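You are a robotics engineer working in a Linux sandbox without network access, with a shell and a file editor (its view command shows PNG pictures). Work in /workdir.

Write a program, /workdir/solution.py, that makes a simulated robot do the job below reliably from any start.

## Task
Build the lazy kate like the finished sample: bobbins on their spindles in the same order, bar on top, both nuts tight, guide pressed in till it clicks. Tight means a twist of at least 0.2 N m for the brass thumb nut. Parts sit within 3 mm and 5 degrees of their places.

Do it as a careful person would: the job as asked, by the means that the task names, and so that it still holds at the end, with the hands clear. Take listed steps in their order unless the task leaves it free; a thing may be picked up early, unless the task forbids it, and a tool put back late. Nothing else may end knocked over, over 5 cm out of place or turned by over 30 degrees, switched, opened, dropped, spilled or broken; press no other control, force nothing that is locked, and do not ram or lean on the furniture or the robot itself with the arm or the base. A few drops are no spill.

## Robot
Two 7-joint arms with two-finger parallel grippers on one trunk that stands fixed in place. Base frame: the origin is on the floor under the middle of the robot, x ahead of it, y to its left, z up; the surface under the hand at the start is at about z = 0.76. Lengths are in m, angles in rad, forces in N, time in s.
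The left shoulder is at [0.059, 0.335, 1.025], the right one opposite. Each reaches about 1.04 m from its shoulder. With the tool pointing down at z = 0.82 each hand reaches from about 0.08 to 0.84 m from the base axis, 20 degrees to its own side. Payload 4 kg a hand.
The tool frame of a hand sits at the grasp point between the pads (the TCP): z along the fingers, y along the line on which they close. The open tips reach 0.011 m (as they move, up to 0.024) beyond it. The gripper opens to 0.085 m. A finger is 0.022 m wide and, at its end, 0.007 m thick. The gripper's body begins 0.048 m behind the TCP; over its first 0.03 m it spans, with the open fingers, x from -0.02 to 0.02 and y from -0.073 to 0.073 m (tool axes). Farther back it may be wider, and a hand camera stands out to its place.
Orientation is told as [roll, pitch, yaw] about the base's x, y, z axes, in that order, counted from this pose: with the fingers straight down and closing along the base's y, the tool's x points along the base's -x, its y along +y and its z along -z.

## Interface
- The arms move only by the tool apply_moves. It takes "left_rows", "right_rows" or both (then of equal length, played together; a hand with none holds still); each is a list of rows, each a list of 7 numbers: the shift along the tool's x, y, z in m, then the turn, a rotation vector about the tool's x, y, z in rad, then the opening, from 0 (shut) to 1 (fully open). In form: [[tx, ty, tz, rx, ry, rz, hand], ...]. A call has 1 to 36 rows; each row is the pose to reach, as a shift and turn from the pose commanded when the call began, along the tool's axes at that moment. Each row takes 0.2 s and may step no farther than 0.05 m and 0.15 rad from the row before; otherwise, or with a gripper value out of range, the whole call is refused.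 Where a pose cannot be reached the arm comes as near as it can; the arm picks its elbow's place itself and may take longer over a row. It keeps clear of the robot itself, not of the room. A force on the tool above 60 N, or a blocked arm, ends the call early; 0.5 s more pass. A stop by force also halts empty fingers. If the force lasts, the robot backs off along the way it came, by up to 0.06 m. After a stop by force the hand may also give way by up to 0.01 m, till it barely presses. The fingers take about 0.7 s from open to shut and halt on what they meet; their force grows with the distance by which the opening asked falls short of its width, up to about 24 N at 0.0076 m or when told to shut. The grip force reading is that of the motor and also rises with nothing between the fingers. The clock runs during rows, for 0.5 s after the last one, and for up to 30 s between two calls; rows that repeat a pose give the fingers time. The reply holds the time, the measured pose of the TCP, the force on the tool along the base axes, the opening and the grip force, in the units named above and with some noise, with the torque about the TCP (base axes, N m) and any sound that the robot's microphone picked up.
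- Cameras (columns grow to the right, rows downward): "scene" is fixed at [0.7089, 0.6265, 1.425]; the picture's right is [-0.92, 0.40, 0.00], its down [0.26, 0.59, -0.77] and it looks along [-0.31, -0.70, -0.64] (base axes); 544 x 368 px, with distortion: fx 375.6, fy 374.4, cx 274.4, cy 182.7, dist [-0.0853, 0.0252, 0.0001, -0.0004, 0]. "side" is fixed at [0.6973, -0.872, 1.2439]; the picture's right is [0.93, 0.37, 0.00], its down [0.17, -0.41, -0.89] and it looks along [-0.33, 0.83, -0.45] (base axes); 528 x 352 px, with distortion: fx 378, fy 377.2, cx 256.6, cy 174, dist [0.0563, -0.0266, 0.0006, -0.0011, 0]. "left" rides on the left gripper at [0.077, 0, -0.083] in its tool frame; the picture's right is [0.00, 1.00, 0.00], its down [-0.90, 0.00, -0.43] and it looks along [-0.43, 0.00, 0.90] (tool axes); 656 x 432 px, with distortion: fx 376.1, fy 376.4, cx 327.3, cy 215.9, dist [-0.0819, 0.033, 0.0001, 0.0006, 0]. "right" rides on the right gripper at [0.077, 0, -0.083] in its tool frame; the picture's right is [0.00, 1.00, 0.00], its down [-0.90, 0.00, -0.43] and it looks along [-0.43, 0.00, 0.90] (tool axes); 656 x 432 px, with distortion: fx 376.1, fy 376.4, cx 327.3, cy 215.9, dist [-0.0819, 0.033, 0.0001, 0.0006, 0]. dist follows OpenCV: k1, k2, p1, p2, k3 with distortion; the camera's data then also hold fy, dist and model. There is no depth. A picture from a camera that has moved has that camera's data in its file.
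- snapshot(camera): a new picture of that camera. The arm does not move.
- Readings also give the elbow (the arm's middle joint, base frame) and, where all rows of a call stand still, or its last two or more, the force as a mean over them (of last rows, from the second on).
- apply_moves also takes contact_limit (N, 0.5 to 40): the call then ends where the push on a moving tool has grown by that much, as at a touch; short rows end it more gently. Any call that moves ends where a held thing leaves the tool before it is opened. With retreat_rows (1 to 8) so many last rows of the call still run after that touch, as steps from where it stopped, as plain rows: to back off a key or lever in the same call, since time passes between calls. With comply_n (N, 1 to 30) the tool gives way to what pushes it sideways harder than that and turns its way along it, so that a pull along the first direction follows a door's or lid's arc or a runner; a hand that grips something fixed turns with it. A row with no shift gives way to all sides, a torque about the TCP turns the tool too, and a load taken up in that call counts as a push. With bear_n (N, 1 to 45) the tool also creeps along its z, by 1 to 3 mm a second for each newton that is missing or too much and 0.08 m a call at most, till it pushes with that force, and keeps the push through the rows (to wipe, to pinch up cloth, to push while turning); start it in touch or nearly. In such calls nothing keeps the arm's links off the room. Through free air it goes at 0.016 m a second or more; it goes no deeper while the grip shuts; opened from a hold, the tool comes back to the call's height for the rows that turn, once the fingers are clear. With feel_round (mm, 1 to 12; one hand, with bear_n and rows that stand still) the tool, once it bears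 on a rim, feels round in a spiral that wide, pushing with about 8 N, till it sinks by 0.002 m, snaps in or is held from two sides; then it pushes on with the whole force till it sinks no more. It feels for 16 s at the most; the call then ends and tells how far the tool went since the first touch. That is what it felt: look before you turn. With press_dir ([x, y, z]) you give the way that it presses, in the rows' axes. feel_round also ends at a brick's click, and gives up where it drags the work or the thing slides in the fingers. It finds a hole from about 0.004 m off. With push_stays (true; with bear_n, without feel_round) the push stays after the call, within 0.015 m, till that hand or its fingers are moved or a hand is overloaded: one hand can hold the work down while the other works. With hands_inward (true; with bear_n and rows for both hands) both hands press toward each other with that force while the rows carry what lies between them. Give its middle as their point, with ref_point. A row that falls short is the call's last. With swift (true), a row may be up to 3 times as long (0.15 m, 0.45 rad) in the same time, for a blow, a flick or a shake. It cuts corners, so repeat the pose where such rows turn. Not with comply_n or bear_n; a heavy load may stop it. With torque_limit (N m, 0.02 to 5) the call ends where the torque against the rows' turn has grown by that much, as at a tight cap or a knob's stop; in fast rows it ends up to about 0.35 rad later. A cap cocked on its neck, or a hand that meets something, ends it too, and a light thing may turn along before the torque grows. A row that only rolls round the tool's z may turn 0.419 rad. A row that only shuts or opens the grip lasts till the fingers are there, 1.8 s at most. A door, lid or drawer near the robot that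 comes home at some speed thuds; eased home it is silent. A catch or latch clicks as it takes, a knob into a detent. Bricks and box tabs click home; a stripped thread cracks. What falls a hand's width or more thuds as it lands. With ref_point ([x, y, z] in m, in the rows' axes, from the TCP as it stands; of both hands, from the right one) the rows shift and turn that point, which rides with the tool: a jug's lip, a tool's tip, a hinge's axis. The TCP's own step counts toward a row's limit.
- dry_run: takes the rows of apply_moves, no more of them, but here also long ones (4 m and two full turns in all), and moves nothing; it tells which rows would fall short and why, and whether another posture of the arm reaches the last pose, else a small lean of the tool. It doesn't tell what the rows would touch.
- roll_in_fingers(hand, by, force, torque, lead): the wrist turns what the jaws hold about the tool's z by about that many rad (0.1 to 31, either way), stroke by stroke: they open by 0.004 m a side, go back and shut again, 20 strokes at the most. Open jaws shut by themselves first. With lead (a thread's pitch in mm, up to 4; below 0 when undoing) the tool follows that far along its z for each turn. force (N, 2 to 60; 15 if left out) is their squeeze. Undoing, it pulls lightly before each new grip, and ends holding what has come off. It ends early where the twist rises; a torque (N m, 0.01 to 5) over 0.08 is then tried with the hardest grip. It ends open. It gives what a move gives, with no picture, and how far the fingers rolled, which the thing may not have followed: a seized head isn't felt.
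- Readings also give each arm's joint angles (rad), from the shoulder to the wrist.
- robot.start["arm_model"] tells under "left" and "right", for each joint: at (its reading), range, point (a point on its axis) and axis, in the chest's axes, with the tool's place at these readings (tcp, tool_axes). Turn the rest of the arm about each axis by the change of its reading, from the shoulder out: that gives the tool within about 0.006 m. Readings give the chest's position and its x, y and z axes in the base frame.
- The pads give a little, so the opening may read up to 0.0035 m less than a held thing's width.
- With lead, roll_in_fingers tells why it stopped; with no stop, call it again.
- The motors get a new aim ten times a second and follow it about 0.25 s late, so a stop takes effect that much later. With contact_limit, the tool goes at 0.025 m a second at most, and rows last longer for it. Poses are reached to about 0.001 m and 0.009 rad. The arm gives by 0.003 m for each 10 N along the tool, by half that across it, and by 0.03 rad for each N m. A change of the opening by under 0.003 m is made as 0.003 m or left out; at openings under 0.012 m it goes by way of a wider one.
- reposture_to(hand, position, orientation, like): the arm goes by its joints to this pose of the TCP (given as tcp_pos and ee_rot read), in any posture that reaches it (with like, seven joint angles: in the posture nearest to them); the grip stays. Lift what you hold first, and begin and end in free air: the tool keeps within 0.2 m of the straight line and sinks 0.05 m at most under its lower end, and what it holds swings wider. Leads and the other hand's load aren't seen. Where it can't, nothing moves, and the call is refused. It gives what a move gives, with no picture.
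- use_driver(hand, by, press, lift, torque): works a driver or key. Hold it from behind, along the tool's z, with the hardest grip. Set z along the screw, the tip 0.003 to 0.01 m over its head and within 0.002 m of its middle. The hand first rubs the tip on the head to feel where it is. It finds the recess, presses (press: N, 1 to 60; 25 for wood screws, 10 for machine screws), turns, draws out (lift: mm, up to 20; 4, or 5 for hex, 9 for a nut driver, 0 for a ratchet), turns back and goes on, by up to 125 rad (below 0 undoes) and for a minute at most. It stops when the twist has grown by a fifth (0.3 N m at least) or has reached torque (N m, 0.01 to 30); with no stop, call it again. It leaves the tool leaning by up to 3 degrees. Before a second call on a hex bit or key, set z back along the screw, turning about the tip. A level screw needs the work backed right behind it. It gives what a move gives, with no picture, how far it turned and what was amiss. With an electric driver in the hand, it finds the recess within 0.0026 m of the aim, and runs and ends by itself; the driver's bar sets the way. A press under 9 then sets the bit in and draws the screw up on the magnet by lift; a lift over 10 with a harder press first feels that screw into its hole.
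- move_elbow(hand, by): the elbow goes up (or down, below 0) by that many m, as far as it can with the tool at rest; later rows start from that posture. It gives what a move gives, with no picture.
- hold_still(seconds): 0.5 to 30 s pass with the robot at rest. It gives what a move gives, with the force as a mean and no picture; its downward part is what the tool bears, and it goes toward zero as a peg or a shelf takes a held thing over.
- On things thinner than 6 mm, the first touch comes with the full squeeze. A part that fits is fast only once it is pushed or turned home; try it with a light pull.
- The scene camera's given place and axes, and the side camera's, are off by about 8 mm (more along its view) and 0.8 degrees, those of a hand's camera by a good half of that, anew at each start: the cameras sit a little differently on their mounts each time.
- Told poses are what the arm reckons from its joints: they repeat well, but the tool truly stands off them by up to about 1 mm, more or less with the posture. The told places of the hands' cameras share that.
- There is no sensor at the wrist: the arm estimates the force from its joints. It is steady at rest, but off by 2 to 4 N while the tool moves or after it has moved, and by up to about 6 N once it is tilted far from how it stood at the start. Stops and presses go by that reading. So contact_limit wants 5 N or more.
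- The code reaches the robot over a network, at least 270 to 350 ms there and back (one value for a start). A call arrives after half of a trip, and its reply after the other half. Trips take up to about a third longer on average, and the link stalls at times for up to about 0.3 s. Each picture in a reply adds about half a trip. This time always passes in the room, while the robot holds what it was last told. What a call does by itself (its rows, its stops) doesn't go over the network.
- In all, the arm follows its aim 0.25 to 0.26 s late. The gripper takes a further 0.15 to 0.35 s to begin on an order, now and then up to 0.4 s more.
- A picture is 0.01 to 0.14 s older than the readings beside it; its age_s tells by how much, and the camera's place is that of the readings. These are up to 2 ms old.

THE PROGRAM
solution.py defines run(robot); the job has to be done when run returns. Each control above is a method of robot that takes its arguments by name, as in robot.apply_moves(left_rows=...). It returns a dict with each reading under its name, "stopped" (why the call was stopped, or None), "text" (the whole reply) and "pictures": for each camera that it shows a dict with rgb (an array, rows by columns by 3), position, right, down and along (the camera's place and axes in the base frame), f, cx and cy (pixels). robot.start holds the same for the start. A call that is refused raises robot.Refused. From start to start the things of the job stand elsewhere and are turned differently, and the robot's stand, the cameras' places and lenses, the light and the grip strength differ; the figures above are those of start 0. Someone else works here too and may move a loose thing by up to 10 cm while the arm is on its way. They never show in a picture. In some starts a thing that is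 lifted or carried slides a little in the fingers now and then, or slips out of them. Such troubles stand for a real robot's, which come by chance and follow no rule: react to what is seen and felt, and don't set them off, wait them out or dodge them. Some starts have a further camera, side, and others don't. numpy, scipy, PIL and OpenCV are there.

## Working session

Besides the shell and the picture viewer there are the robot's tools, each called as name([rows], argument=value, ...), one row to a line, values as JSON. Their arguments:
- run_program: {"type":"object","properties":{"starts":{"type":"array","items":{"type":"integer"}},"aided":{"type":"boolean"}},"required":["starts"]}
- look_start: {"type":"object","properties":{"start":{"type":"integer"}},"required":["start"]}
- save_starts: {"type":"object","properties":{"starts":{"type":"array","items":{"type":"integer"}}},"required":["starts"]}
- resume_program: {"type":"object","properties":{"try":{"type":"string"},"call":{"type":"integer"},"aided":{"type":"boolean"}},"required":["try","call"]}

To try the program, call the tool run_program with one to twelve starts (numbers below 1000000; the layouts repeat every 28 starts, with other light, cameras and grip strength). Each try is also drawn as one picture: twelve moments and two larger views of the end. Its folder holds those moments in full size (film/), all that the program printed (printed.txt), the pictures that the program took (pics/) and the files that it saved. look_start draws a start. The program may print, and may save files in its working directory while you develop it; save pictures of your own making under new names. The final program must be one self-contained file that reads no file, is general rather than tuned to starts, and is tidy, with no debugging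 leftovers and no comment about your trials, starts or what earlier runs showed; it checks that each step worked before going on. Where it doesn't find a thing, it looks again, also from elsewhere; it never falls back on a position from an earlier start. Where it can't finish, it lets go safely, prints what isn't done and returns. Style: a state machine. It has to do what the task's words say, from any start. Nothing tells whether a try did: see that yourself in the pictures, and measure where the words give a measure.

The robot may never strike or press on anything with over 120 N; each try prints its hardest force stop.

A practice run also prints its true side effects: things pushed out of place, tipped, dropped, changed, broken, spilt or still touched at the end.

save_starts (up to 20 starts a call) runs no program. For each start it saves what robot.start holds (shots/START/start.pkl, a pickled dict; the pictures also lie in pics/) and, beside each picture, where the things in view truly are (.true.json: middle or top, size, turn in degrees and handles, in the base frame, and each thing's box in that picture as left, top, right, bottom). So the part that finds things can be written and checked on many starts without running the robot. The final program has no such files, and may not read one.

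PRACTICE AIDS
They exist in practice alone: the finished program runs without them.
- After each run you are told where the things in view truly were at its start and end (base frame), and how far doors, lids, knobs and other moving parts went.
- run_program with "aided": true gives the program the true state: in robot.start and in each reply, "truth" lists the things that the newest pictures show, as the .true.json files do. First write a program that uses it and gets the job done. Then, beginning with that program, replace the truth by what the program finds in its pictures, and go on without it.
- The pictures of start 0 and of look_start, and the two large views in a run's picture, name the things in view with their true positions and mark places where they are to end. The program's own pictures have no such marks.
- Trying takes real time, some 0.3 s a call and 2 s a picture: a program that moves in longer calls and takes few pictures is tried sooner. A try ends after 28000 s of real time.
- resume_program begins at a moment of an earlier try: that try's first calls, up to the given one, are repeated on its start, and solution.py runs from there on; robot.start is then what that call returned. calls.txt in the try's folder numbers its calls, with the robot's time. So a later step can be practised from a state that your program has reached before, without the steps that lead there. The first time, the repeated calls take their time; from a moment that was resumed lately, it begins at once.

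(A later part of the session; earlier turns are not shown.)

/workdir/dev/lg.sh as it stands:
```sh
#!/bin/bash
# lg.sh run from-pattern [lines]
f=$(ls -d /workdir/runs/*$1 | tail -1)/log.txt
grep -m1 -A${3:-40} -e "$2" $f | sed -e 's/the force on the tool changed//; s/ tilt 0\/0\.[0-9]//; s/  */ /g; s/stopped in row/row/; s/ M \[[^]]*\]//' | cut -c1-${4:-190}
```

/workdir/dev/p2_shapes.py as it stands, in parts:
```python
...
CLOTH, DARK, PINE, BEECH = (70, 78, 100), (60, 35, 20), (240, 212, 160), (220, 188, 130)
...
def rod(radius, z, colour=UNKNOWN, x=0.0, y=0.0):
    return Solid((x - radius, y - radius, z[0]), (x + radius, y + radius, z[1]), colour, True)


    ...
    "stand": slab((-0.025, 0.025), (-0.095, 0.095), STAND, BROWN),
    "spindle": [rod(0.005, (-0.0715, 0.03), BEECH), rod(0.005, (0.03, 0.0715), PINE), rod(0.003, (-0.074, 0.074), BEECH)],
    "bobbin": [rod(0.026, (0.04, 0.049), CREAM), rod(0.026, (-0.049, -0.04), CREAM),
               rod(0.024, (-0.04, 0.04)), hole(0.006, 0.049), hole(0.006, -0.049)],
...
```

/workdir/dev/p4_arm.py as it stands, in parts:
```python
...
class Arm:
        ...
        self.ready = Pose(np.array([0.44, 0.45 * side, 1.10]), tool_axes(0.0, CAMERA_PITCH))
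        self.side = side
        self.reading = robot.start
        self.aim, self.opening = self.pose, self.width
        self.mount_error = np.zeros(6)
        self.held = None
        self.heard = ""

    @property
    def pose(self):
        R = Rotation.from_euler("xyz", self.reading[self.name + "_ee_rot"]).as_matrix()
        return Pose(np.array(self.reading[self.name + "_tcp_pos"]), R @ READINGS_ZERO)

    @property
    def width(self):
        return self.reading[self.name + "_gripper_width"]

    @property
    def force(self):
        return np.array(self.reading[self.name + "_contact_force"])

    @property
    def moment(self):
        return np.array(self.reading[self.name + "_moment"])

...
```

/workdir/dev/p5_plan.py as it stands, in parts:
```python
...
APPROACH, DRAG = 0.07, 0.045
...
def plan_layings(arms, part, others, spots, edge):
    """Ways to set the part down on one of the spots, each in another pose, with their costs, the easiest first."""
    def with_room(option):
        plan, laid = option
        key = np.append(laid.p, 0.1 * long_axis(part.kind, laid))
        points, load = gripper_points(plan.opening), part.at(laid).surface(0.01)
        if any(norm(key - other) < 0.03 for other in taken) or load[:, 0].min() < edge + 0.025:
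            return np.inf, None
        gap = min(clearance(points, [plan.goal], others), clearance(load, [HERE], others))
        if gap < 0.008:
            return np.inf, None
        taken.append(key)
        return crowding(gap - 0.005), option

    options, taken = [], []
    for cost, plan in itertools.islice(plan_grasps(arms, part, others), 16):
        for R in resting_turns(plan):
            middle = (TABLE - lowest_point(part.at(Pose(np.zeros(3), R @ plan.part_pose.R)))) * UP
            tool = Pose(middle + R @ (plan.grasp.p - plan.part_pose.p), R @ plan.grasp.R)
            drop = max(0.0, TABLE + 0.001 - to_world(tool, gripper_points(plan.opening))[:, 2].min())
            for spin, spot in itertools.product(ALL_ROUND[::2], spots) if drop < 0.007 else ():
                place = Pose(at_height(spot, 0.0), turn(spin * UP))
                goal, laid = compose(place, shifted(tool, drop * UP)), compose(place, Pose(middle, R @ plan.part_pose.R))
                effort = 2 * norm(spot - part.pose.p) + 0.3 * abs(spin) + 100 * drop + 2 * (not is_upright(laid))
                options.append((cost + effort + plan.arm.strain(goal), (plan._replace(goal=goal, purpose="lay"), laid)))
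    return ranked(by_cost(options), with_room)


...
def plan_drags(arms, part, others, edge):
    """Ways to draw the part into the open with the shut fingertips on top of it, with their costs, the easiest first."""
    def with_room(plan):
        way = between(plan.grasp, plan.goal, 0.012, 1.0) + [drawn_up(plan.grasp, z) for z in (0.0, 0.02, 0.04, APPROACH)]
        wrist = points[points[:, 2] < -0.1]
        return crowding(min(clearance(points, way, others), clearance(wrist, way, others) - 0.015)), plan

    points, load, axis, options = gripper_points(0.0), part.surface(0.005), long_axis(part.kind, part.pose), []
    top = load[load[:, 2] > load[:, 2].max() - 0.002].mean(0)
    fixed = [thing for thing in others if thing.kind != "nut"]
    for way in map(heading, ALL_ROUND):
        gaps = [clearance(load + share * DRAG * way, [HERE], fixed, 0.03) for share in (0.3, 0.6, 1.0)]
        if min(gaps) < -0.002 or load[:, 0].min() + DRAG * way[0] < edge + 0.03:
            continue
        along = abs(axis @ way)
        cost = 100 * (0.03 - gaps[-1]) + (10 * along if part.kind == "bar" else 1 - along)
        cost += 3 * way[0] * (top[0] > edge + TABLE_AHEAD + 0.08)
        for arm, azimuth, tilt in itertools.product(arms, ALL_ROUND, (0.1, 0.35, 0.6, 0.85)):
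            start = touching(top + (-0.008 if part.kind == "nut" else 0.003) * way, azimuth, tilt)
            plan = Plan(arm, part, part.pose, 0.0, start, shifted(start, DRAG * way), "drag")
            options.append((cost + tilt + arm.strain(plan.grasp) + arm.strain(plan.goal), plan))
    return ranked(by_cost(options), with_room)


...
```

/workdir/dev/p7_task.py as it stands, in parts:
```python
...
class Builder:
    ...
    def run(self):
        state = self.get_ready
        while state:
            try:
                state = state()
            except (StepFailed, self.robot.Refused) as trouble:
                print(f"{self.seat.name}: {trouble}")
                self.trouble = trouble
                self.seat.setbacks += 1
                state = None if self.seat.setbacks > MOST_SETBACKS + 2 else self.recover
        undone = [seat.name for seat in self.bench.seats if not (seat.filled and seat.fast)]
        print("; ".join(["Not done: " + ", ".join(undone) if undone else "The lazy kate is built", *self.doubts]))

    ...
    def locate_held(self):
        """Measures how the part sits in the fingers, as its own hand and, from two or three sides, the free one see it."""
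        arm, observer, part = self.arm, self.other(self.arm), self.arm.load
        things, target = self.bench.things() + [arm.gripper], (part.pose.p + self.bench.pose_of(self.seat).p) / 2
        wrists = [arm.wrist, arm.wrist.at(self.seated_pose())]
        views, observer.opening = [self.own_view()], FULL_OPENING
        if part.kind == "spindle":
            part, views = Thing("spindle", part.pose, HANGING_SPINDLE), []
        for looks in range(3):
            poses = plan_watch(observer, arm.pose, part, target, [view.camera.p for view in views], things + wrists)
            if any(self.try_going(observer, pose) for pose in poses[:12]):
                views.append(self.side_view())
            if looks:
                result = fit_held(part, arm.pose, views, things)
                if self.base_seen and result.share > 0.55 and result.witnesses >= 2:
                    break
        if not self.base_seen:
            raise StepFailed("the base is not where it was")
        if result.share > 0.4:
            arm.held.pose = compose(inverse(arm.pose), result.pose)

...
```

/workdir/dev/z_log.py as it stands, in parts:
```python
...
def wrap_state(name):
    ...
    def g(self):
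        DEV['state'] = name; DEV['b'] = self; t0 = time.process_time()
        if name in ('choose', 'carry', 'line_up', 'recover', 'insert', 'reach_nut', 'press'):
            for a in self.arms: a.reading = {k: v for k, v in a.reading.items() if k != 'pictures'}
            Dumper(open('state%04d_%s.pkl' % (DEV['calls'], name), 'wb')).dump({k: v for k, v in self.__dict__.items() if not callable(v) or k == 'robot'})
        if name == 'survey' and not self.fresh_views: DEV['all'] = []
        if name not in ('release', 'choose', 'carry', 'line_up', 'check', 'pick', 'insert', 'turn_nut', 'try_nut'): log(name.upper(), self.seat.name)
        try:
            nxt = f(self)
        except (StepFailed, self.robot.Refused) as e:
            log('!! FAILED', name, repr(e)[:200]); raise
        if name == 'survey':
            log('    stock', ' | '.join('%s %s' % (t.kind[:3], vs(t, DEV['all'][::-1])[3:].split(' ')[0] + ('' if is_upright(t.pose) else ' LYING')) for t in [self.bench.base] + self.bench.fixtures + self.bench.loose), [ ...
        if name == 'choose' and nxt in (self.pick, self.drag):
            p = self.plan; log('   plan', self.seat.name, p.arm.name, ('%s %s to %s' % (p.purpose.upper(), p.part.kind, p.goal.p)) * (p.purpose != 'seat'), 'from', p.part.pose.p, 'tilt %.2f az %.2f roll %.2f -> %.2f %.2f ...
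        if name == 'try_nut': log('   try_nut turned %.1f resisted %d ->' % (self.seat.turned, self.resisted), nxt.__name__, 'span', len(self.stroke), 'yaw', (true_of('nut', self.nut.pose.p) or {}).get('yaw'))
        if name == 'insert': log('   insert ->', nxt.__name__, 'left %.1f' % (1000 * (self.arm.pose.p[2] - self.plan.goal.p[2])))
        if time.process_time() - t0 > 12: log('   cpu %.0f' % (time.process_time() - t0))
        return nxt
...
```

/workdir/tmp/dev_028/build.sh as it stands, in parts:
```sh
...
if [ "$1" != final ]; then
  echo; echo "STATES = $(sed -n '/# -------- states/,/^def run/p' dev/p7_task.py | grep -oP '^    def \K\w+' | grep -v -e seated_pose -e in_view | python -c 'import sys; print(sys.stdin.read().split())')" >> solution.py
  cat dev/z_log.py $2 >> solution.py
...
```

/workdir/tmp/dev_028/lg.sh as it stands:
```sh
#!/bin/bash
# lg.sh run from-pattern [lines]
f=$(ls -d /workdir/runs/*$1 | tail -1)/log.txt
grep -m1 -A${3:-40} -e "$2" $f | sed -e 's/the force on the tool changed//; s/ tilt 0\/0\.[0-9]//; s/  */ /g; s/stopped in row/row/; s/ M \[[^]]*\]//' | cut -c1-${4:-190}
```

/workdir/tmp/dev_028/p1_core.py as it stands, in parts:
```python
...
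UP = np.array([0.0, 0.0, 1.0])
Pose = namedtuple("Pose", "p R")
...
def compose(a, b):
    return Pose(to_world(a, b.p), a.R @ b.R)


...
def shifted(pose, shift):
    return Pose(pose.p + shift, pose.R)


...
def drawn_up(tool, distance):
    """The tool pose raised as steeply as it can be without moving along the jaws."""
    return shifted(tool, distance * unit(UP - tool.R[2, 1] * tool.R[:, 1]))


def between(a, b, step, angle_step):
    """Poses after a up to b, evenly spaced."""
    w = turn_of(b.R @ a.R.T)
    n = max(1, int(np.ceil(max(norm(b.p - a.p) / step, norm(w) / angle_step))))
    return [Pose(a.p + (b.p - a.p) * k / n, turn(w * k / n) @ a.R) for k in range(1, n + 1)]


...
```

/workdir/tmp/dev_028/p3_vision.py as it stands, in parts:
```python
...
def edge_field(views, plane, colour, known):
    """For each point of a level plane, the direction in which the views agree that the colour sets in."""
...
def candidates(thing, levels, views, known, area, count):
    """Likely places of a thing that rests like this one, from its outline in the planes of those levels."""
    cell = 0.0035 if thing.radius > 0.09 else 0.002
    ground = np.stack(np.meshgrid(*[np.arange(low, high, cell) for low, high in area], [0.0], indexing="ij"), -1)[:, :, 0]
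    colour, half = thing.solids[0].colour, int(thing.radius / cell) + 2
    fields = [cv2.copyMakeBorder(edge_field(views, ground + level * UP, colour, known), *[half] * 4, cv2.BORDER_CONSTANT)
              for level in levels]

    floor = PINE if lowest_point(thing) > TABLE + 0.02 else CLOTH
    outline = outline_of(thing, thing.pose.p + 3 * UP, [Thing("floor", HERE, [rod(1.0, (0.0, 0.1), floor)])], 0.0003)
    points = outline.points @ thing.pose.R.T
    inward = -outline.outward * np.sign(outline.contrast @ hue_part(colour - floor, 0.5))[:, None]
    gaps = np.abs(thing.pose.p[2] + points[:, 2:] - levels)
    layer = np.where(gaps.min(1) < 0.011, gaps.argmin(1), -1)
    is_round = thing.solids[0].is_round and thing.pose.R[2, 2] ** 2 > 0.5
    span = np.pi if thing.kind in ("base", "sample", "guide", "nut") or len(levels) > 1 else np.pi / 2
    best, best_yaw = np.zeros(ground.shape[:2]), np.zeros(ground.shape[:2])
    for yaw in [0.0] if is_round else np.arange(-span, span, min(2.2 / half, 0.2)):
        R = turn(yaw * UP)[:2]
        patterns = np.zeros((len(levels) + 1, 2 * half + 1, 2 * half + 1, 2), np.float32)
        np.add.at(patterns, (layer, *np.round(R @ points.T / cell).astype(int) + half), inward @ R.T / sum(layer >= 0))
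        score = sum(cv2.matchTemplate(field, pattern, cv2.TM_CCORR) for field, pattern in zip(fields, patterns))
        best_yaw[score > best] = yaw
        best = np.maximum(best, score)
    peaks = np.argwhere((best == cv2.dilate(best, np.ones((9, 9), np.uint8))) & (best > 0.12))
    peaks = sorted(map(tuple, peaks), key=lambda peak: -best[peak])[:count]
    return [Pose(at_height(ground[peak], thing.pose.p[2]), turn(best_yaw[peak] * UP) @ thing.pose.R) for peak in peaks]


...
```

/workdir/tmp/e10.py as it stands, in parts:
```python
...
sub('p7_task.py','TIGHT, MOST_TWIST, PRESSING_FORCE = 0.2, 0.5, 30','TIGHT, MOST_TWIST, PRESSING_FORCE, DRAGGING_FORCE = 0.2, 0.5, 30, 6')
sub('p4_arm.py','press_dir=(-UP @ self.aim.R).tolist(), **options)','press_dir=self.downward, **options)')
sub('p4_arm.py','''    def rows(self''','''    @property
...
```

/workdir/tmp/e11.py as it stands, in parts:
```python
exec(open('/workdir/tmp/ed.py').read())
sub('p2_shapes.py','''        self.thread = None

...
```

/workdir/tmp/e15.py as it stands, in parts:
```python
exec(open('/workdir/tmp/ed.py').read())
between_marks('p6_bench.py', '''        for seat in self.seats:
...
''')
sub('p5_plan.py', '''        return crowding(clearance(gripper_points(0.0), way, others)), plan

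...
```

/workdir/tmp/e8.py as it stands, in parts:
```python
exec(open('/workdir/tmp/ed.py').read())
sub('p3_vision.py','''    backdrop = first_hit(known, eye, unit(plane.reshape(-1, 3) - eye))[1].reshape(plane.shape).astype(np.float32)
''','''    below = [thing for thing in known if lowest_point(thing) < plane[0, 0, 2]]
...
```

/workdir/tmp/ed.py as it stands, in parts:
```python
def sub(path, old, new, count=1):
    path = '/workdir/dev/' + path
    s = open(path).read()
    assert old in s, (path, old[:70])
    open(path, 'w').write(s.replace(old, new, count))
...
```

```bash
cd /workdir; cat > tmp/e16.py <<'E'
exec(open('/workdir/tmp/ed.py').read())
sub('p2_shapes.py', '''rod(0.005, (0.03, 0.0715), PINE), rod(0.003, (-0.074, 0.074), BEECH)],''', '''rod(0.005, (0.03, 0.0715), PINE),
                rod(0.003, (-0.074, 0.074), BEECH)],''')
sub('p3_vision.py', '''    ground = np.stack(np.meshgrid(*[np.arange(low, high, cell) for low, high in area], [0.0], indexing="ij"), -1)[:, :, 0]
''', '''    ticks = [np.arange(low, high, cell) for low, high in area]
    ground = np.stack(np.meshgrid(*ticks, [0.0], indexing="ij"), -1)[:, :, 0]
''')
sub('p3_vision.py', '''    fields = [cv2.copyMakeBorder(edge_field(views, ground + level * UP, colour, known), *[half] * 4, cv2.BORDER_CONSTANT)
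              for level in levels]
''', '''    fields = [np.pad(edge_field(views, ground + level * UP, colour, known), [(half, half), (half, half), (0, 0)])
              for level in levels]
''')
sub('p5_plan.py', '''                goal, laid = compose(place, shifted(tool, drop * UP)), compose(place, Pose(middle, R @ plan.part_pose.R))
''', '''                goal = compose(place, shifted(tool, drop * UP))
                laid = compose(place, Pose(middle, R @ plan.part_pose.R))
''')
sub('p5_plan.py', '''"""Ways to draw the part into the open with the shut fingertips on top of it, with their costs, the easiest first."""''',
 '''"""Ways to draw the part into the open with shut fingertips on its top, with their costs, the easiest first."""''')
sub('p5_plan.py', '''        way = between(plan.grasp, plan.goal, 0.012, 1.0) + [drawn_up(plan.grasp, z) for z in (0.0, 0.02, 0.04, APPROACH)]
''', '''        way = between(plan.grasp, plan.goal, 0.012, 1.0) + [drawn_up(plan.grasp, z) for z in (0.0, 0.02, 0.04, 0.07)]
''')
sub('p7_task.py', '''"""Measures how the part sits in the fingers, as its own hand and, from two or three sides, the free one see it."""''',
 '''"""Measures how the part sits in the fingers, as seen by its own hand and by the free one from some sides."""''')
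sub('p4_arm.py', '''    @property
    def force(self):
        return np.array(self.reading[self.name + "_contact_force"])

    @property
    def moment(self):
        return np.array(self.reading[self.name + "_moment"])

''', '')
sub('p7_task.py', "except (StepFailed, self.robot.Refused) as trouble:", "except (StepFailed, self.robot.Refused, ValueError) as trouble:")
E
python tmp/e16.py; grep -n "\.force\|\.moment" dev/p*.py dev/z_log.py tmp/chaos.py | head; sed -i 's/except (StepFailed, self.robot.Refused) as e:/except (StepFailed, self.robot.Refused, ValueError) as e:\n            if isinstance(e, ValueError): log(traceback.format_exc())/' dev/z_log.py; dev/build.sh dev; python tmp/h4.py 0 309/8 314/17
```

```text
1994 solution.py
309/8 nut t180 z0.008: stage 1 ok (0.1,-0.4,0.0) 179 2s
```

run_program(starts=[347,348,349,350,351,352,353,354,355,356,357,358], aided=false)

```text
start 347: the program ran to its end; ended at 1272 s after 566 calls; force stops 0; side effects: none; picture: runs/036_start347/film.png
truly, at the start (base frame, m): wooden spindle middle [0.697, 0.332, 0.84], turned -92.0 degrees; red bobbin middle [0.54, 0.091, 0.809], turned 30.0 degrees; wooden spindle middle [0.695, 0.282, 0.84], turned -92.0 degrees; yellow bobbin middle [0.599, 0.419, 0.809], turned 121.0 degrees; wooden spindle middle [0.693, 0.232, 0.84], turned -92.0 degrees; blue bobbin middle [0.692, 0.456, 0.809], turned -118.0 degrees; top bar middle [0.505, -0.317, 0.767], turned -91.0 degrees; brass thumb nut middle [0.539, -0.035, 0.768], turned -117.0 degrees; brass thumb nut middle [0.577, -0.205, 0.768], turned -49.0 degrees; white thread guide middle [0.525, 0.239, 0.788], turned -27.0 degrees; lazy kate base middle [0.664, -0.01, 0.842], turned -90.0 degrees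; finished sample kate middle [0.684, -0.315, 0.854], turned -90.0 degrees
truly, at the end (base frame, m): wooden spindle middle [0.685, 0.058, 0.843], turned -62.0 degrees; red bobbin middle [0.684, 0.059, 0.838], turned 47.0 degrees; wooden spindle middle [0.685, -0.01, 0.843], turned -153.0 degrees; yellow bobbin middle [0.685, -0.01, 0.838], turned 45.0 degrees; wooden spindle middle [0.685, -0.078, 0.843], turned 165.0 degrees; blue bobbin middle [0.684, -0.078, 0.838], turned 168.0 degrees; top bar middle [0.684, -0.01, 0.904], turned -90.0 degrees; brass thumb nut middle [0.685, -0.125, 0.919], turned -138.0 degrees; brass thumb nut middle [0.685, 0.105, 0.919], turned -70.0 degrees; white thread guide middle [0.627, -0.01, 0.801], turned -57.0 degrees; finished sample kate middle [0.684, -0.315, 0.854], turned -90.0 degrees
truly, parts that move: ball winder crank turns from 0 (shut) to 360 (open) degrees: 0 at the start, 0 to 0 on the way, 0 at the end; ball winder chuck turns from 0 (shut) to 360 (open) degrees: 0 at the start, 0 to 0 on the way, 0 at the end
The lazy kate is built
..........

start 348: the program ran to its end; ended at 1433 s after 615 calls; force stops 0; side effects: none; picture: runs/036_start348/film.png
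truly, at the start (base frame, m): wooden spindle middle [0.69, 0.336, 0.84], turned -88.0 degrees; red bobbin middle [0.583, 0.157, 0.809], turned -7.0 degrees; wooden spindle middle [0.691, 0.286, 0.84], turned -88.0 degrees; yellow bobbin middle [0.605, 0.399, 0.809], turned -66.0 degrees; wooden spindle middle [0.693, 0.236, 0.84], turned -88.0 degrees; blue bobbin middle [0.718, 0.439, 0.809], turned -26.0 degrees; top bar middle [0.586, -0.338, 0.767], turned 84.0 degrees; brass thumb nut middle [0.556, 0.042, 0.768], turned -121.0 degrees; brass thumb nut middle [0.6, -0.13, 0.768], turned 23.0 degrees; white thread guide middle [0.526, 0.301, 0.788], turned 7.0 degrees; lazy kate base middle [0.713, -0.01, 0.842], turned -90.0 degrees; finished sample kate middle [0.733, -0.315, 0.854], turned -90.0 degrees
truly, at the end (base frame, m): wooden spindle middle [0.733, -0.079, 0.843], turned -91.0 degrees; red bobbin middle [0.735, 0.058, 0.838], turned 14.0 degrees; wooden spindle middle [0.733, -0.011, 0.843], turned -89.0 degrees; yellow bobbin middle [0.734, -0.011, 0.838], turned -129.0 degrees; wooden spindle middle [0.734, 0.057, 0.843], turned -46.0 degrees; blue bobbin middle [0.732, -0.079, 0.838], turned -103.0 degrees; top bar middle [0.734, -0.011, 0.904], turned 89.0 degrees; brass thumb nut middle [0.732, -0.126, 0.919], turned -141.0 degrees; brass thumb nut middle [0.735, 0.104, 0.919], turned -9.0 degrees; white thread guide middle [0.675, -0.01, 0.801], turned -32.0 degrees; finished sample kate middle [0.733, -0.315, 0.854], turned -90.0 degrees
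truly, parts that move: ball winder crank turns from 0 (shut) to 360 (open) degrees: 0 at the start, 0 to 0 on the way, 0 at the end; ball winder chuck turns from 0 (shut) to 360 (open) degrees: 0 at the start, 0 to 0 on the way, 0 at the end; ball winder guide arm turns from 0 (shut) to 75 (open) degrees: 0 at the start, 0 to 0 on the way, 0 at the end
The lazy kate is built
..........

start 349: the program ran to its end; ended at 1988 s after 922 calls; force stops 0; side effects: kate guide broken; picture: runs/036_start349/film.png
truly, at the start (base frame, m): wooden spindle middle [0.657, 0.375, 0.84], turned -82.0 degrees; red bobbin middle [0.582, 0.427, 0.809], turned -92.0 degrees; wooden spindle middle [0.664, 0.325, 0.84], turned -82.0 degrees; yellow bobbin middle [0.532, 0.198, 0.809], turned 88.0 degrees; wooden spindle middle [0.671, 0.276, 0.84], turned -82.0 degrees; blue bobbin middle [0.684, 0.473, 0.809], turned 28.0 degrees; top bar middle [0.52, -0.283, 0.767], turned 84.0 degrees; brass thumb nut middle [0.529, -0.064, 0.768], turned 13.0 degrees; brass thumb nut middle [0.581, -0.143, 0.768], turned 94.0 degrees; white thread guide middle [0.478, 0.297, 0.788], turned 150.0 degrees; finished sample kate middle [0.683, -0.265, 0.854], turned -90.0 degrees; lazy kate base middle [0.664, 0.04, 0.842], turned -90.0 degrees
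truly, at the end (base frame, m): wooden spindle middle [0.685, -0.029, 0.843], turned -84.0 degrees; red bobbin middle [0.687, 0.106, 0.838], turned -166.0 degrees; wooden spindle middle [0.686, 0.039, 0.843], turned -85.0 degrees; yellow bobbin middle [0.686, 0.039, 0.838], turned 57.0 degrees; wooden spindle middle [0.687, 0.107, 0.843], turned -22.0 degrees; blue bobbin middle [0.685, -0.029, 0.838], turned -59.0 degrees; top bar middle [0.686, 0.039, 0.904], turned 89.0 degrees; brass thumb nut middle [0.684, -0.076, 0.919], turned -8.0 degrees; brass thumb nut middle [0.687, 0.154, 0.919], turned 69.0 degrees; white thread guide middle [8.044, -0.162, -60.001], turned 153.0 degrees; spindle stand middle [0.667, 0.3, 0.776], turned -82.0 degrees; finished sample kate middle [0.683, -0.265, 0.854], turned -90.0 degrees
truly, parts that move: ball winder crank turns from 0 (shut) to 360 (open) degrees: 0 at the start, 0 to 0 on the way, 0 at the end; ball winder chuck turns from 0 (shut) to 360 (open) degrees: 0 at the start, 0 to 0 on the way, 0 at the end; ball winder guide arm turns from 0 (shut) to 75 (open) degrees: 0 at the start, 0 to 0 on the way, 0 at the end
right nut: the fingers did not close on the nut
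thread guide: the part cannot be seated as it is held
thread guide: the part was not found
thread guide: the part was not found
thread guide: the part was not found
thread guide: the part was not found
thread guide: the part was not found
thread guide: the part was not found
Not done: thread guide
..........

start 350: the program ran to its end; ended at 1317 s after 585 calls; force stops 0; side effects: none; picture: runs/036_start350/film.png
truly, at the start (base frame, m): wooden spindle middle [0.725, 0.44, 0.84], turned -90.0 degrees; red bobbin middle [0.567, 0.31, 0.809], turned 34.0 degrees; wooden spindle middle [0.725, 0.39, 0.84], turned -90.0 degrees; yellow bobbin middle [0.542, 0.414, 0.809], turned 101.0 degrees; wooden spindle middle [0.725, 0.34, 0.84], turned -90.0 degrees; blue bobbin middle [0.634, 0.46, 0.809], turned -136.0 degrees; top bar middle [0.559, -0.199, 0.767], turned -87.0 degrees; brass thumb nut middle [0.614, -0.178, 0.768], turned -149.0 degrees; brass thumb nut middle [0.58, -0.024, 0.768], turned -26.0 degrees; white thread guide middle [0.764, 0.363, 0.788], turned 39.0 degrees; finished sample kate middle [0.733, -0.215, 0.854], turned -90.0 degrees; lazy kate base middle [0.714, 0.09, 0.842], turned -90.0 degrees
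truly, at the end (base frame, m): wooden spindle middle [0.735, 0.158, 0.843], turned -75.0 degrees; red bobbin middle [0.735, 0.158, 0.838], turned -22.0 degrees; wooden spindle middle [0.735, 0.09, 0.843], turned -150.0 degrees; yellow bobbin middle [0.735, 0.09, 0.838], turned 73.0 degrees; wooden spindle middle [0.735, 0.022, 0.843], turned -150.0 degrees; blue bobbin middle [0.735, 0.021, 0.838], turned 150.0 degrees; top bar middle [0.735, 0.089, 0.904], turned -90.0 degrees; brass thumb nut middle [0.735, 0.205, 0.919], turned -177.0 degrees; brass thumb nut middle [0.735, -0.025, 0.919], turned -58.0 degrees; white thread guide middle [0.677, 0.09, 0.801], turned 37.0 degrees; spindle stand middle [0.724, 0.365, 0.776], turned -90.0 degrees
truly, parts that move: ball winder crank turns from 0 (shut) to 360 (open) degrees: 0 at the start, 0 to 0 on the way, 0 at the end; ball winder chuck turns from 0 (shut) to 360 (open) degrees: 0 at the start, 0 to 0 on the way, 0 at the end; ball winder guide arm turns from 0 (shut) to 75 (open) degrees: 0 at the start, 0 to 0 on the way, 0 at the end
The lazy kate is built
..........

start 351: the program ran to its end; ended at 1684 s after 702 calls; force stops 0; side effects: none; picture: runs/036_start351/film.png
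truly, at the start (base frame, m): wooden spindle middle [0.74, 0.33, 0.84], turned -87.0 degrees; red bobbin middle [0.564, 0.46, 0.809], turned -112.0 degrees; wooden spindle middle [0.742, 0.28, 0.84], turned -87.0 degrees; yellow bobbin middle [0.587, 0.146, 0.809], turned 67.0 degrees; wooden spindle middle [0.745, 0.23, 0.84], turned -87.0 degrees; blue bobbin middle [0.659, 0.258, 0.809], turned -8.0 degrees; top bar middle [0.566, -0.306, 0.767], turned -83.0 degrees; brass thumb nut middle [0.571, 0.073, 0.768], turned 128.0 degrees; brass thumb nut middle [0.61, -0.084, 0.768], turned 103.0 degrees; white thread guide middle [0.633, 0.421, 0.788], turned -157.0 degrees; spindle stand middle [0.744, 0.255, 0.776], turned -87.0 degrees; lazy kate base middle [0.713, -0.01, 0.842], turned -90.0 degrees; finished sample kate middle [0.733, -0.315, 0.854], turned -90.0 degrees
truly, at the end (base frame, m): wooden spindle middle [0.735, -0.078, 0.843], turned -86.0 degrees; red bobbin middle [0.736, 0.059, 0.838], turned -155.0 degrees; wooden spindle middle [0.735, 0.058, 0.843], turned 29.0 degrees; yellow bobbin middle [0.735, -0.01, 0.838], turned 80.0 degrees; wooden spindle middle [0.735, -0.01, 0.843], turned -91.0 degrees; blue bobbin middle [0.736, -0.077, 0.838], turned -111.0 degrees; top bar middle [0.735, -0.009, 0.904], turned -90.0 degrees; brass thumb nut middle [0.735, -0.125, 0.919], turned 100.0 degrees; brass thumb nut middle [0.735, 0.105, 0.919], turned 79.0 degrees; white thread guide middle [0.677, -0.01, 0.801], turned -159.0 degrees; finished sample kate middle [0.733, -0.315, 0.854], turned -90.0 degrees
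truly, parts that move: ball winder crank turns from 0 (shut) to 360 (open) degrees: 0 at the start, 0 to 0 on the way, 0 at the end; ball winder chuck turns from 0 (shut) to 360 (open) degrees: 0 at the start, 0 to 0 on the way, 0 at the end; ball winder guide arm turns from 0 (shut) to 75 (open) degrees: 0 at the start, 0 to 0 on the way, 0 at the end
middle spindle: the spindle slipped out of the fingers
The lazy kate is built
..........

start 352: the program ran to its end; ended at 1389 s after 569 calls; force stops 0; side effects: none; picture: runs/036_start352/film.png
truly, at the start (base frame, m): wooden spindle middle [0.715, 0.351, 0.84], turned -90.0 degrees; red bobbin middle [0.581, 0.094, 0.809], turned 112.0 degrees; wooden spindle middle [0.715, 0.301, 0.84], turned -90.0 degrees; yellow bobbin middle [0.594, 0.328, 0.809], turned 88.0 degrees; wooden spindle middle [0.715, 0.251, 0.84], turned -90.0 degrees; blue bobbin middle [0.576, 0.257, 0.809], turned -3.0 degrees; top bar middle [0.529, -0.268, 0.767], turned 92.0 degrees; brass thumb nut middle [0.614, -0.076, 0.768], turned 129.0 degrees; brass thumb nut middle [0.589, -0.292, 0.768], turned 53.0 degrees; white thread guide middle [0.589, 0.407, 0.788], turned -66.0 degrees; spindle stand middle [0.715, 0.276, 0.776], turned -90.0 degrees; lazy kate base middle [0.713, -0.01, 0.842], turned -90.0 degrees
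truly, at the end (base frame, m): wooden spindle middle [0.732, -0.079, 0.843], turned -91.0 degrees; red bobbin middle [0.733, 0.057, 0.838], turned 72.0 degrees; wooden spindle middle [0.733, -0.011, 0.843], turned -90.0 degrees; yellow bobbin middle [0.733, -0.011, 0.838], turned 14.0 degrees; wooden spindle middle [0.733, 0.058, 0.843], turned -59.0 degrees; blue bobbin middle [0.733, -0.078, 0.838], turned -3.0 degrees; top bar middle [0.732, -0.011, 0.904], turned 90.0 degrees; brass thumb nut middle [0.733, 0.104, 0.919], turned 100.0 degrees; brass thumb nut middle [0.732, -0.126, 0.919], turned 30.0 degrees; white thread guide middle [0.675, -0.01, 0.801], turned -66.0 degrees; finished sample kate middle [0.733, -0.315, 0.854], turned -90.0 degrees
truly, parts that move: ball winder crank turns from 0 (shut) to 360 (open) degrees: 0 at the start, 0 to 0 on the way, 0 at the end; ball winder chuck turns from 0 (shut) to 360 (open) degrees: 0 at the start, 0 to 0 on the way, 0 at the end
The lazy kate is built
..........

start 353: the program ran to its end; ended at 1453 s after 617 calls; force stops 0; side effects: none; picture: runs/036_start353/film.png
truly, at the start (base frame, m): wooden spindle middle [0.746, 0.257, 0.84], turned -113.0 degrees; red bobbin middle [0.586, 0.096, 0.809], turned 3.0 degrees; wooden spindle middle [0.727, 0.211, 0.84], turned -113.0 degrees; yellow bobbin middle [0.617, 0.34, 0.809], turned -113.0 degrees; wooden spindle middle [0.707, 0.165, 0.84], turned -113.0 degrees; blue bobbin middle [0.595, 0.177, 0.809], turned -120.0 degrees; top bar middle [0.533, -0.207, 0.767], turned -90.0 degrees; brass thumb nut middle [0.615, -0.026, 0.768], turned -148.0 degrees; brass thumb nut middle [0.581, -0.454, 0.768], turned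 -164.0 degrees; white thread guide middle [0.528, 0.22, 0.788], turned 42.0 degrees
truly, at the end (base frame, m): wooden spindle middle [0.734, 0.008, 0.843], turned -90.0 degrees; red bobbin middle [0.733, 0.009, 0.838], turned -2.0 degrees; wooden spindle middle [0.734, -0.06, 0.843], turned -156.0 degrees; yellow bobbin middle [0.733, -0.06, 0.838], turned 154.0 degrees; wooden spindle middle [0.734, -0.128, 0.843], turned -97.0 degrees; blue bobbin middle [0.734, -0.129, 0.838], turned -123.0 degrees; top bar middle [0.733, -0.06, 0.904], turned -90.0 degrees; brass thumb nut middle [0.734, 0.055, 0.919], turned -177.0 degrees; brass thumb nut middle [0.734, -0.175, 0.919], turned 175.0 degrees; white thread guide middle [0.676, -0.06, 0.801], turned 10.0 degrees; finished sample kate middle [0.733, -0.365, 0.854], turned -90.0 degrees
truly, parts that move: ball winder crank turns from 0 (shut) to 360 (open) degrees: 0 at the start, 0 to 0 on the way, 0 at the end; ball winder chuck turns from 0 (shut) to 360 (open) degrees: 0 at the start, 0 to 0 on the way, 0 at the end
right bobbin: the part is not where it was
The lazy kate is built
..........

start 354: the program ran to its end; ended at 1313 s after 599 calls; force stops 0; side effects: none; picture: runs/036_start354/film.png
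truly, at the start (base frame, m): wooden spindle middle [0.598, 0.392, 0.84], turned -91.0 degrees; red bobbin middle [0.484, 0.271, 0.809], turned 116.0 degrees; wooden spindle middle [0.597, 0.342, 0.84], turned -91.0 degrees; yellow bobbin middle [0.619, 0.5, 0.809], turned -59.0 degrees; wooden spindle middle [0.596, 0.292, 0.84], turned -91.0 degrees; blue bobbin middle [0.505, 0.488, 0.809], turned -92.0 degrees; top bar middle [0.504, -0.274, 0.767], turned -80.0 degrees; brass thumb nut middle [0.468, 0.073, 0.768], turned 11.0 degrees; brass thumb nut middle [0.495, -0.018, 0.768], turned 55.0 degrees; white thread guide middle [0.623, 0.197, 0.788], turned -86.0 degrees; spindle stand middle [0.597, 0.317, 0.776], turned -91.0 degrees; lazy kate base middle [0.614, 0.04, 0.842], turned -90.0 degrees; finished sample kate middle [0.633, -0.265, 0.854], turned -90.0 degrees
truly, at the end (base frame, m): wooden spindle middle [0.635, 0.108, 0.843], turned -31.0 degrees; red bobbin middle [0.636, 0.108, 0.838], turned 111.0 degrees; wooden spindle middle [0.635, 0.04, 0.843], turned -147.0 degrees; yellow bobbin middle [0.635, 0.04, 0.838], turned -134.0 degrees; wooden spindle middle [0.635, -0.028, 0.843], turned -147.0 degrees; blue bobbin middle [0.636, -0.028, 0.838], turned -148.0 degrees; top bar middle [0.636, 0.04, 0.904], turned -90.0 degrees; brass thumb nut middle [0.635, 0.155, 0.919], turned -13.0 degrees; brass thumb nut middle [0.635, -0.075, 0.919], turned 32.0 degrees; white thread guide middle [0.577, 0.04, 0.801], turned -13.0 degrees; spindle stand middle [0.613, 0.313, 0.776], turned -84.0 degrees; finished sample kate middle [0.633, -0.265, 0.854], turned -90.0 degrees; ball winder crank middle [0.76, -0.37, 0.823], turned to 0.0 degrees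 (shut 0.0, open 360.0)
truly, parts that move: ball winder crank turns from 0 (shut) to 360 (open) degrees: 0 at the start, 0 to 0 on the way, 0 at the end; ball winder chuck turns from 0 (shut) to 360 (open) degrees: 0 at the start, 0 to 0 on the way, 0 at the end
The lazy kate is built
..........

start 355: the program ran to its end; ended at 1417 s after 594 calls; force stops 0; side effects: none; picture: runs/036_start355/film.png
truly, at the start (base frame, m): wooden spindle middle [0.644, 0.291, 0.84], turned -90.0 degrees; red bobbin middle [0.562, 0.125, 0.809], turned 115.0 degrees; wooden spindle middle [0.644, 0.241, 0.84], turned -90.0 degrees; yellow bobbin middle [0.552, 0.318, 0.809], turned -79.0 degrees; wooden spindle middle [0.644, 0.191, 0.84], turned -90.0 degrees; blue bobbin middle [0.544, 0.22, 0.809], turned 99.0 degrees; top bar middle [0.498, -0.318, 0.767], turned -91.0 degrees; brass thumb nut middle [0.505, -0.081, 0.768], turned 2.0 degrees; brass thumb nut middle [0.472, -0.026, 0.768], turned 93.0 degrees; white thread guide middle [0.444, 0.192, 0.788], turned 37.0 degrees; lazy kate base middle [0.613, -0.06, 0.842], turned -90.0 degrees; spindle stand middle [0.644, 0.216, 0.776], turned -90.0 degrees; finished sample kate middle [0.633, -0.365, 0.854], turned -90.0 degrees
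truly, at the end (base frame, m): wooden spindle middle [0.635, -0.128, 0.843], turned -90.0 degrees; red bobbin middle [0.635, 0.008, 0.838], turned 143.0 degrees; wooden spindle middle [0.635, -0.06, 0.843], turned -85.0 degrees; yellow bobbin middle [0.634, -0.061, 0.838], turned -134.0 degrees; wooden spindle middle [0.635, 0.008, 0.843], turned -87.0 degrees; blue bobbin middle [0.634, -0.128, 0.838], turned -39.0 degrees; top bar middle [0.635, -0.06, 0.904], turned -90.0 degrees; brass thumb nut middle [0.635, -0.175, 0.919], turned -21.0 degrees; brass thumb nut middle [0.635, 0.055, 0.919], turned 66.0 degrees; white thread guide middle [0.577, -0.06, 0.801], turned -11.0 degrees; finished sample kate middle [0.633, -0.365, 0.854], turned -90.0 degrees; ball winder crank middle [0.76, -0.47, 0.823], turned to 0.0 degrees (shut 0.0, open 360.0); spindle stand middle [0.644, 0.216, 0.776], turned -90.0 degrees
truly, parts that move: ball winder crank turns from 0 (shut) to 360 (open) degrees: 0 at the start, 0 to 0 on the way, 0 at the end; ball winder chuck turns from 0 (shut) to 360 (open) degrees: 0 at the start, 0 to 0 on the way, 0 at the end
The lazy kate is built
..........

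start 356: the program ran to its end; ended at 1389 s after 616 calls; force stops 0; side effects: none; picture: runs/036_start356/film.png
truly, at the start (base frame, m): wooden spindle middle [0.666, 0.31, 0.84], turned -82.0 degrees; red bobbin middle [0.542, 0.125, 0.809], turned 42.0 degrees; wooden spindle middle [0.673, 0.261, 0.84], turned -82.0 degrees; yellow bobbin middle [0.563, 0.34, 0.809], turned 2.0 degrees; wooden spindle middle [0.679, 0.211, 0.84], turned -82.0 degrees; blue bobbin middle [0.531, 0.238, 0.809], turned 36.0 degrees; top bar middle [0.503, -0.21, 0.767], turned -88.0 degrees; brass thumb nut middle [0.497, 0.026, 0.768], turned 155.0 degrees; brass thumb nut middle [0.552, -0.099, 0.768], turned -82.0 degrees; white thread guide middle [0.503, 0.408, 0.788], turned 148.0 degrees; spindle stand middle [0.676, 0.236, 0.776], turned -82.0 degrees; lazy kate base middle [0.663, -0.01, 0.842], turned -90.0 degrees; finished sample kate middle [0.683, -0.315, 0.854], turned -90.0 degrees
truly, at the end (base frame, m): wooden spindle middle [0.685, -0.078, 0.843], turned -89.0 degrees; red bobbin middle [0.684, 0.059, 0.838], turned 69.0 degrees; wooden spindle middle [0.685, -0.01, 0.843], turned -91.0 degrees; yellow bobbin middle [0.685, -0.009, 0.838], turned -103.0 degrees; wooden spindle middle [0.685, 0.058, 0.843], turned -46.0 degrees; blue bobbin middle [0.686, -0.077, 0.838], turned 67.0 degrees; top bar middle [0.685, -0.009, 0.904], turned -90.0 degrees; brass thumb nut middle [0.685, -0.125, 0.919], turned 129.0 degrees; brass thumb nut middle [0.685, 0.105, 0.919], turned -108.0 degrees; white thread guide middle [0.627, -0.01, 0.801], turned 56.0 degrees; finished sample kate middle [0.683, -0.315, 0.854], turned -90.0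 degrees
truly, parts that move: ball winder crank turns from 0 (shut) to 360 (open) degrees: 0 at the start, 0 to 0 on the way, 0 at the end; ball winder chuck turns from 0 (shut) to 360 (open) degrees: 0 at the start, 0 to 0 on the way, 0 at the end
right bobbin: the part is not where it was
The lazy kate is built
..........

start 357: the program ran to its end; ended at 1380 s after 597 calls; force stops 0; side effects: none; picture: runs/036_start357/film.png
truly, at the start (base frame, m): wooden spindle middle [0.709, 0.33, 0.84], turned -90.0 degrees; red bobbin middle [0.529, 0.056, 0.809], turned -158.0 degrees; wooden spindle middle [0.709, 0.28, 0.84], turned -90.0 degrees; yellow bobbin middle [0.572, 0.401, 0.809], turned 156.0 degrees; wooden spindle middle [0.708, 0.23, 0.84], turned -90.0 degrees; blue bobbin middle [0.567, 0.206, 0.809], turned 116.0 degrees; top bar middle [0.527, -0.387, 0.767], turned -83.0 degrees; brass thumb nut middle [0.559, -0.082, 0.768], turned 150.0 degrees; brass thumb nut middle [0.533, -0.14, 0.768], turned 141.0 degrees; white thread guide middle [0.636, 0.361, 0.788], turned 79.0 degrees; lazy kate base middle [0.664, -0.06, 0.842], turned -90.0 degrees; finished sample kate middle [0.684, -0.365, 0.854], turned -90.0 degrees
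truly, at the end (base frame, m): wooden spindle middle [0.685, -0.128, 0.843], turned -89.0 degrees; red bobbin middle [0.684, 0.009, 0.838], turned -141.0 degrees; wooden spindle middle [0.685, -0.06, 0.843], turned -89.0 degrees; yellow bobbin middle [0.686, -0.061, 0.838], turned 101.0 degrees; wooden spindle middle [0.685, 0.008, 0.843], turned -44.0 degrees; blue bobbin middle [0.685, -0.127, 0.838], turned 25.0 degrees; top bar middle [0.685, -0.061, 0.904], turned -90.0 degrees; brass thumb nut middle [0.685, 0.055, 0.919], turned 121.0 degrees; brass thumb nut middle [0.685, -0.175, 0.919], turned 102.0 degrees; white thread guide middle [0.627, -0.06, 0.801], turned 77.0 degrees; finished sample kate middle [0.684, -0.365, 0.854], turned -90.0 degrees
truly, parts that move: ball winder crank turns from 0 (shut) to 360 (open) degrees: 0 at the start, 0 to 0 on the way, 0 at the end; ball winder chuck turns from 0 (shut) to 360 (open) degrees: 0 at the start, 0 to 0 on the way, 0 at the end
The lazy kate is built
..........

start 358: the program ran to its end; ended at 1395 s after 624 calls; force stops 0; side effects: none; picture: runs/036_start358/film.png
truly, at the start (base frame, m): wooden spindle middle [0.687, 0.361, 0.84], turned -93.0 degrees; red bobbin middle [0.595, 0.461, 0.809], turned 104.0 degrees; wooden spindle middle [0.685, 0.312, 0.84], turned -93.0 degrees; yellow bobbin middle [0.531, 0.253, 0.809], turned 99.0 degrees; wooden spindle middle [0.683, 0.262, 0.84], turned -93.0 degrees; blue bobbin middle [0.512, 0.104, 0.809], turned -72.0 degrees; top bar middle [0.533, -0.262, 0.767], turned -102.0 degrees; brass thumb nut middle [0.51, 0.017, 0.768], turned -153.0 degrees; brass thumb nut middle [0.564, -0.088, 0.768], turned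 -15.0 degrees; white thread guide middle [0.628, 0.271, 0.788], turned 63.0 degrees; lazy kate base middle [0.663, -0.01, 0.842], turned -90.0 degrees; finished sample kate middle [0.683, -0.315, 0.854], turned -90.0 degrees; spindle stand middle [0.684, 0.287, 0.776], turned -93.0 degrees
truly, at the end (base frame, m): wooden spindle middle [0.685, 0.058, 0.843], turned -63.0 degrees; red bobbin middle [0.686, 0.057, 0.838], turned 30.0 degrees; wooden spindle middle [0.685, -0.01, 0.843], turned -146.0 degrees; yellow bobbin middle [0.686, -0.011, 0.838], turned 99.0 degrees; wooden spindle middle [0.685, -0.078, 0.843], turned 169.0 degrees; blue bobbin middle [0.684, -0.077, 0.838], turned -73.0 degrees; top bar middle [0.686, -0.01, 0.904], turned -90.0 degrees; brass thumb nut middle [0.685, -0.125, 0.919], turned -174.0 degrees; brass thumb nut middle [0.685, 0.105, 0.919], turned -36.0 degrees; white thread guide middle [0.627, -0.01, 0.801], turned 62.0 degrees; finished sample kate middle [0.683, -0.315, 0.854], turned -90.0 degrees; spindle stand middle [0.684, 0.287, 0.776], turned -93.0 degrees
truly, parts that move: ball winder crank turns from 0 (shut) to 360 (open) degrees: 0 at the start, 0 to 0 on the way, 0 at the end; ball winder chuck turns from 0 (shut) to 360 (open) degrees: 0 at the start, 0 to 0 on the way, 0 at the end
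top bar: the fingers met something on the way down
The lazy kate is built
..........
```

```bash
cd /workdir; grep -n "stock\|FAILED\|plan \|thud\|snap" runs/036_start349/log.txt | sed 's/  */ /g' | cut -c1-250 | head -30; dev/lg.sh 036_start349 'plan thread guide' 24 220
```

```text
7:[64 103s] stock bas truth | sam truth | sta truth | bob truth | bob truth | bob truth | bar truth | spi truth | spi truth | spi truth | nut truth | nut truth | gui truth [1, 1, 1]
9:[68 122s] plan right spindle left from [0.6562 0.3741 0.8399] tilt 0.50 az -0.52 roll 0.00 -> 0.50 -0.53
16:[115 203s] plan middle spindle left from [0.6636 0.3247 0.8406] tilt 0.50 az -0.52 roll 0.00 -> 0.50 -0.59
24:[161 288s] plan left spindle left from [0.6709 0.2753 0.8403] tilt 0.50 az 0.00 roll 0.00 -> 0.50 1.05
44:[209 381s] plan right bobbin left from [0.6834 0.4734 0.8091] tilt 0.50 az 0.26 roll 0.00 -> 0.50 -1.26
49:[244 454s] plan middle bobbin left from [0.5312 0.1986 0.8095] tilt 0.35 az -0.52 roll 0.00 -> 0.35 -1.02
55:[286 535s] plan left bobbin left from [0.5808 0.4272 0.8092] tilt 0.35 az 0.26 roll 0.00 -> 0.35 -1.02
60:[317 598s] plan top bar left from [ 0.5192 -0.2841 0.7662] tilt 0.55 az -1.68 roll -0.00 -> 0.55 -1.57
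70:[350 666s] plan right nut right from [ 0.5282 -0.0637 0.7686] tilt 0.35 az 0.52 roll 0.00 -> 0.35 0.54
72:[359 684s] !! FAILED pick StepFailed('the fingers did not close on the nut')
76:[402 749s] stock bas truth | sam truth | sta truth | nut truth | nut truth | gui truth [0, 0, 0]
77:[405 763s] plan right nut right from [0.5392 0.0068 0.7685] tilt 0.35 az 0.52 roll 0.00 -> 0.35 0.54
91:[515 1062s] plan left nut left from [ 0.5805 -0.1429 0.7682] tilt 0.35 az -0.26 roll 0.00 -> 0.35 -0.27
105:[625 1363s] plan thread guide right from [0.4768 0.2969 0.7878] tilt 0.50 az 1.05 roll 0.00 -> 0.50 0.51
109:[655 1428s] !! FAILED line_up BadHold('the part cannot be seated as it is held')
116:[704 1510s] stock bas truth | sam truth | sta truth [0, 0, 0]
119:[707 1548s] !! FAILED choose StepFailed('the part was not found')
122:[747 1600s] stock bas truth | sam truth | sta truth [0, 0, 0]
124:[749 1629s] !! FAILED choose StepFailed('the part was not found')
128:[790 1686s] stock bas truth | sam truth | sta truth [0, 0, 0]
130:[792 1720s] !! FAILED choose StepFailed('the part was not found')
133:[832 1772s] stock bas truth | sam truth | sta truth [0, 0, 0]
135:[834 1803s] !! FAILED choose StepFailed('the part was not found')
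138:[874 1855s] stock bas truth | sam truth | sta truth [0, 0, 0]
141:[877 1894s] !! FAILED choose StepFailed('the part was not found')
145:[918 1951s] stock bas truth | sam truth | sta truth [0, 0, 0]
147:[920 1985s] !! FAILED choose StepFailed('the part was not found')
[625 1363s] plan thread guide right from [0.4768 0.2969 0.7878] tilt 0.50 az 1.05 roll 0.00 -> 0.50 0.51
[628 1373s] pick guide [98] share 0.91 n69 moved (1.2,0.7,-0.0) no truth
[644 1407s] held guide [99, 100, 101] share 0.81 n75 moved (-1.4,-0.9,4.2) rot [0.001, -0.105, 0.001] no truth
[655 1428s] held guide [102, 103, 104] share 0.79 n33 moved (-1.8,-0.1,3.0) rot [-0.002, -0.109, -0.001] no truth
[655 1428s] !! FAILED line_up BadHold('the part cannot be seated as it is held')
[655 1428s] RECOVER thread guide
[656 1431s] PUT_BACK thread guide
[662 1448s] call right {'contact_limit': 7} p [0.4771, 0.295, 0.8058] F [-0.8, 0.1, 1.8] w 0.0189 row 11 d): the force on the tool change 
[662 1448s] RECOVER thread guide
[664 1451s] call right {} p [0.4773, 0.2946, 0.8057] F [-0.1, 0.9, 0.7] w 0.0304 crash 
[666 1459s] SURVEY thread guide
[704 1510s] stock bas truth | sam truth | sta truth [0, 0, 0]
[704 1510s] cpu 31
[707 1548s] reposture_to left {'hand': 'left'} p [0.4397, 0.4502, 1.0999] F [-0.1, 0.2, -0.4] w 0.0853 
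[707 1548s] !! FAILED choose StepFailed('the part was not found')
[707 1548s] RECOVER thread guide
[709 1550s] SURVEY thread guide
[747 1600s] stock bas truth | sam truth | sta truth [0, 0, 0]
[747 1600s] cpu 25
[749 1629s] !! FAILED choose StepFailed('the part was not found')
[749 1629s] RECOVER thread guide
[751 1631s] SURVEY thread guide
[778 1674s] reposture_to right {'hand': 'right'} p [0.4402, -0.4495, 1.0999] F [-1.3, 1.0, 1.0] w 0.0853 
[790 1686s] stock bas truth | sam truth | sta truth [0, 0, 0]
[790 1686s] cpu 30
```

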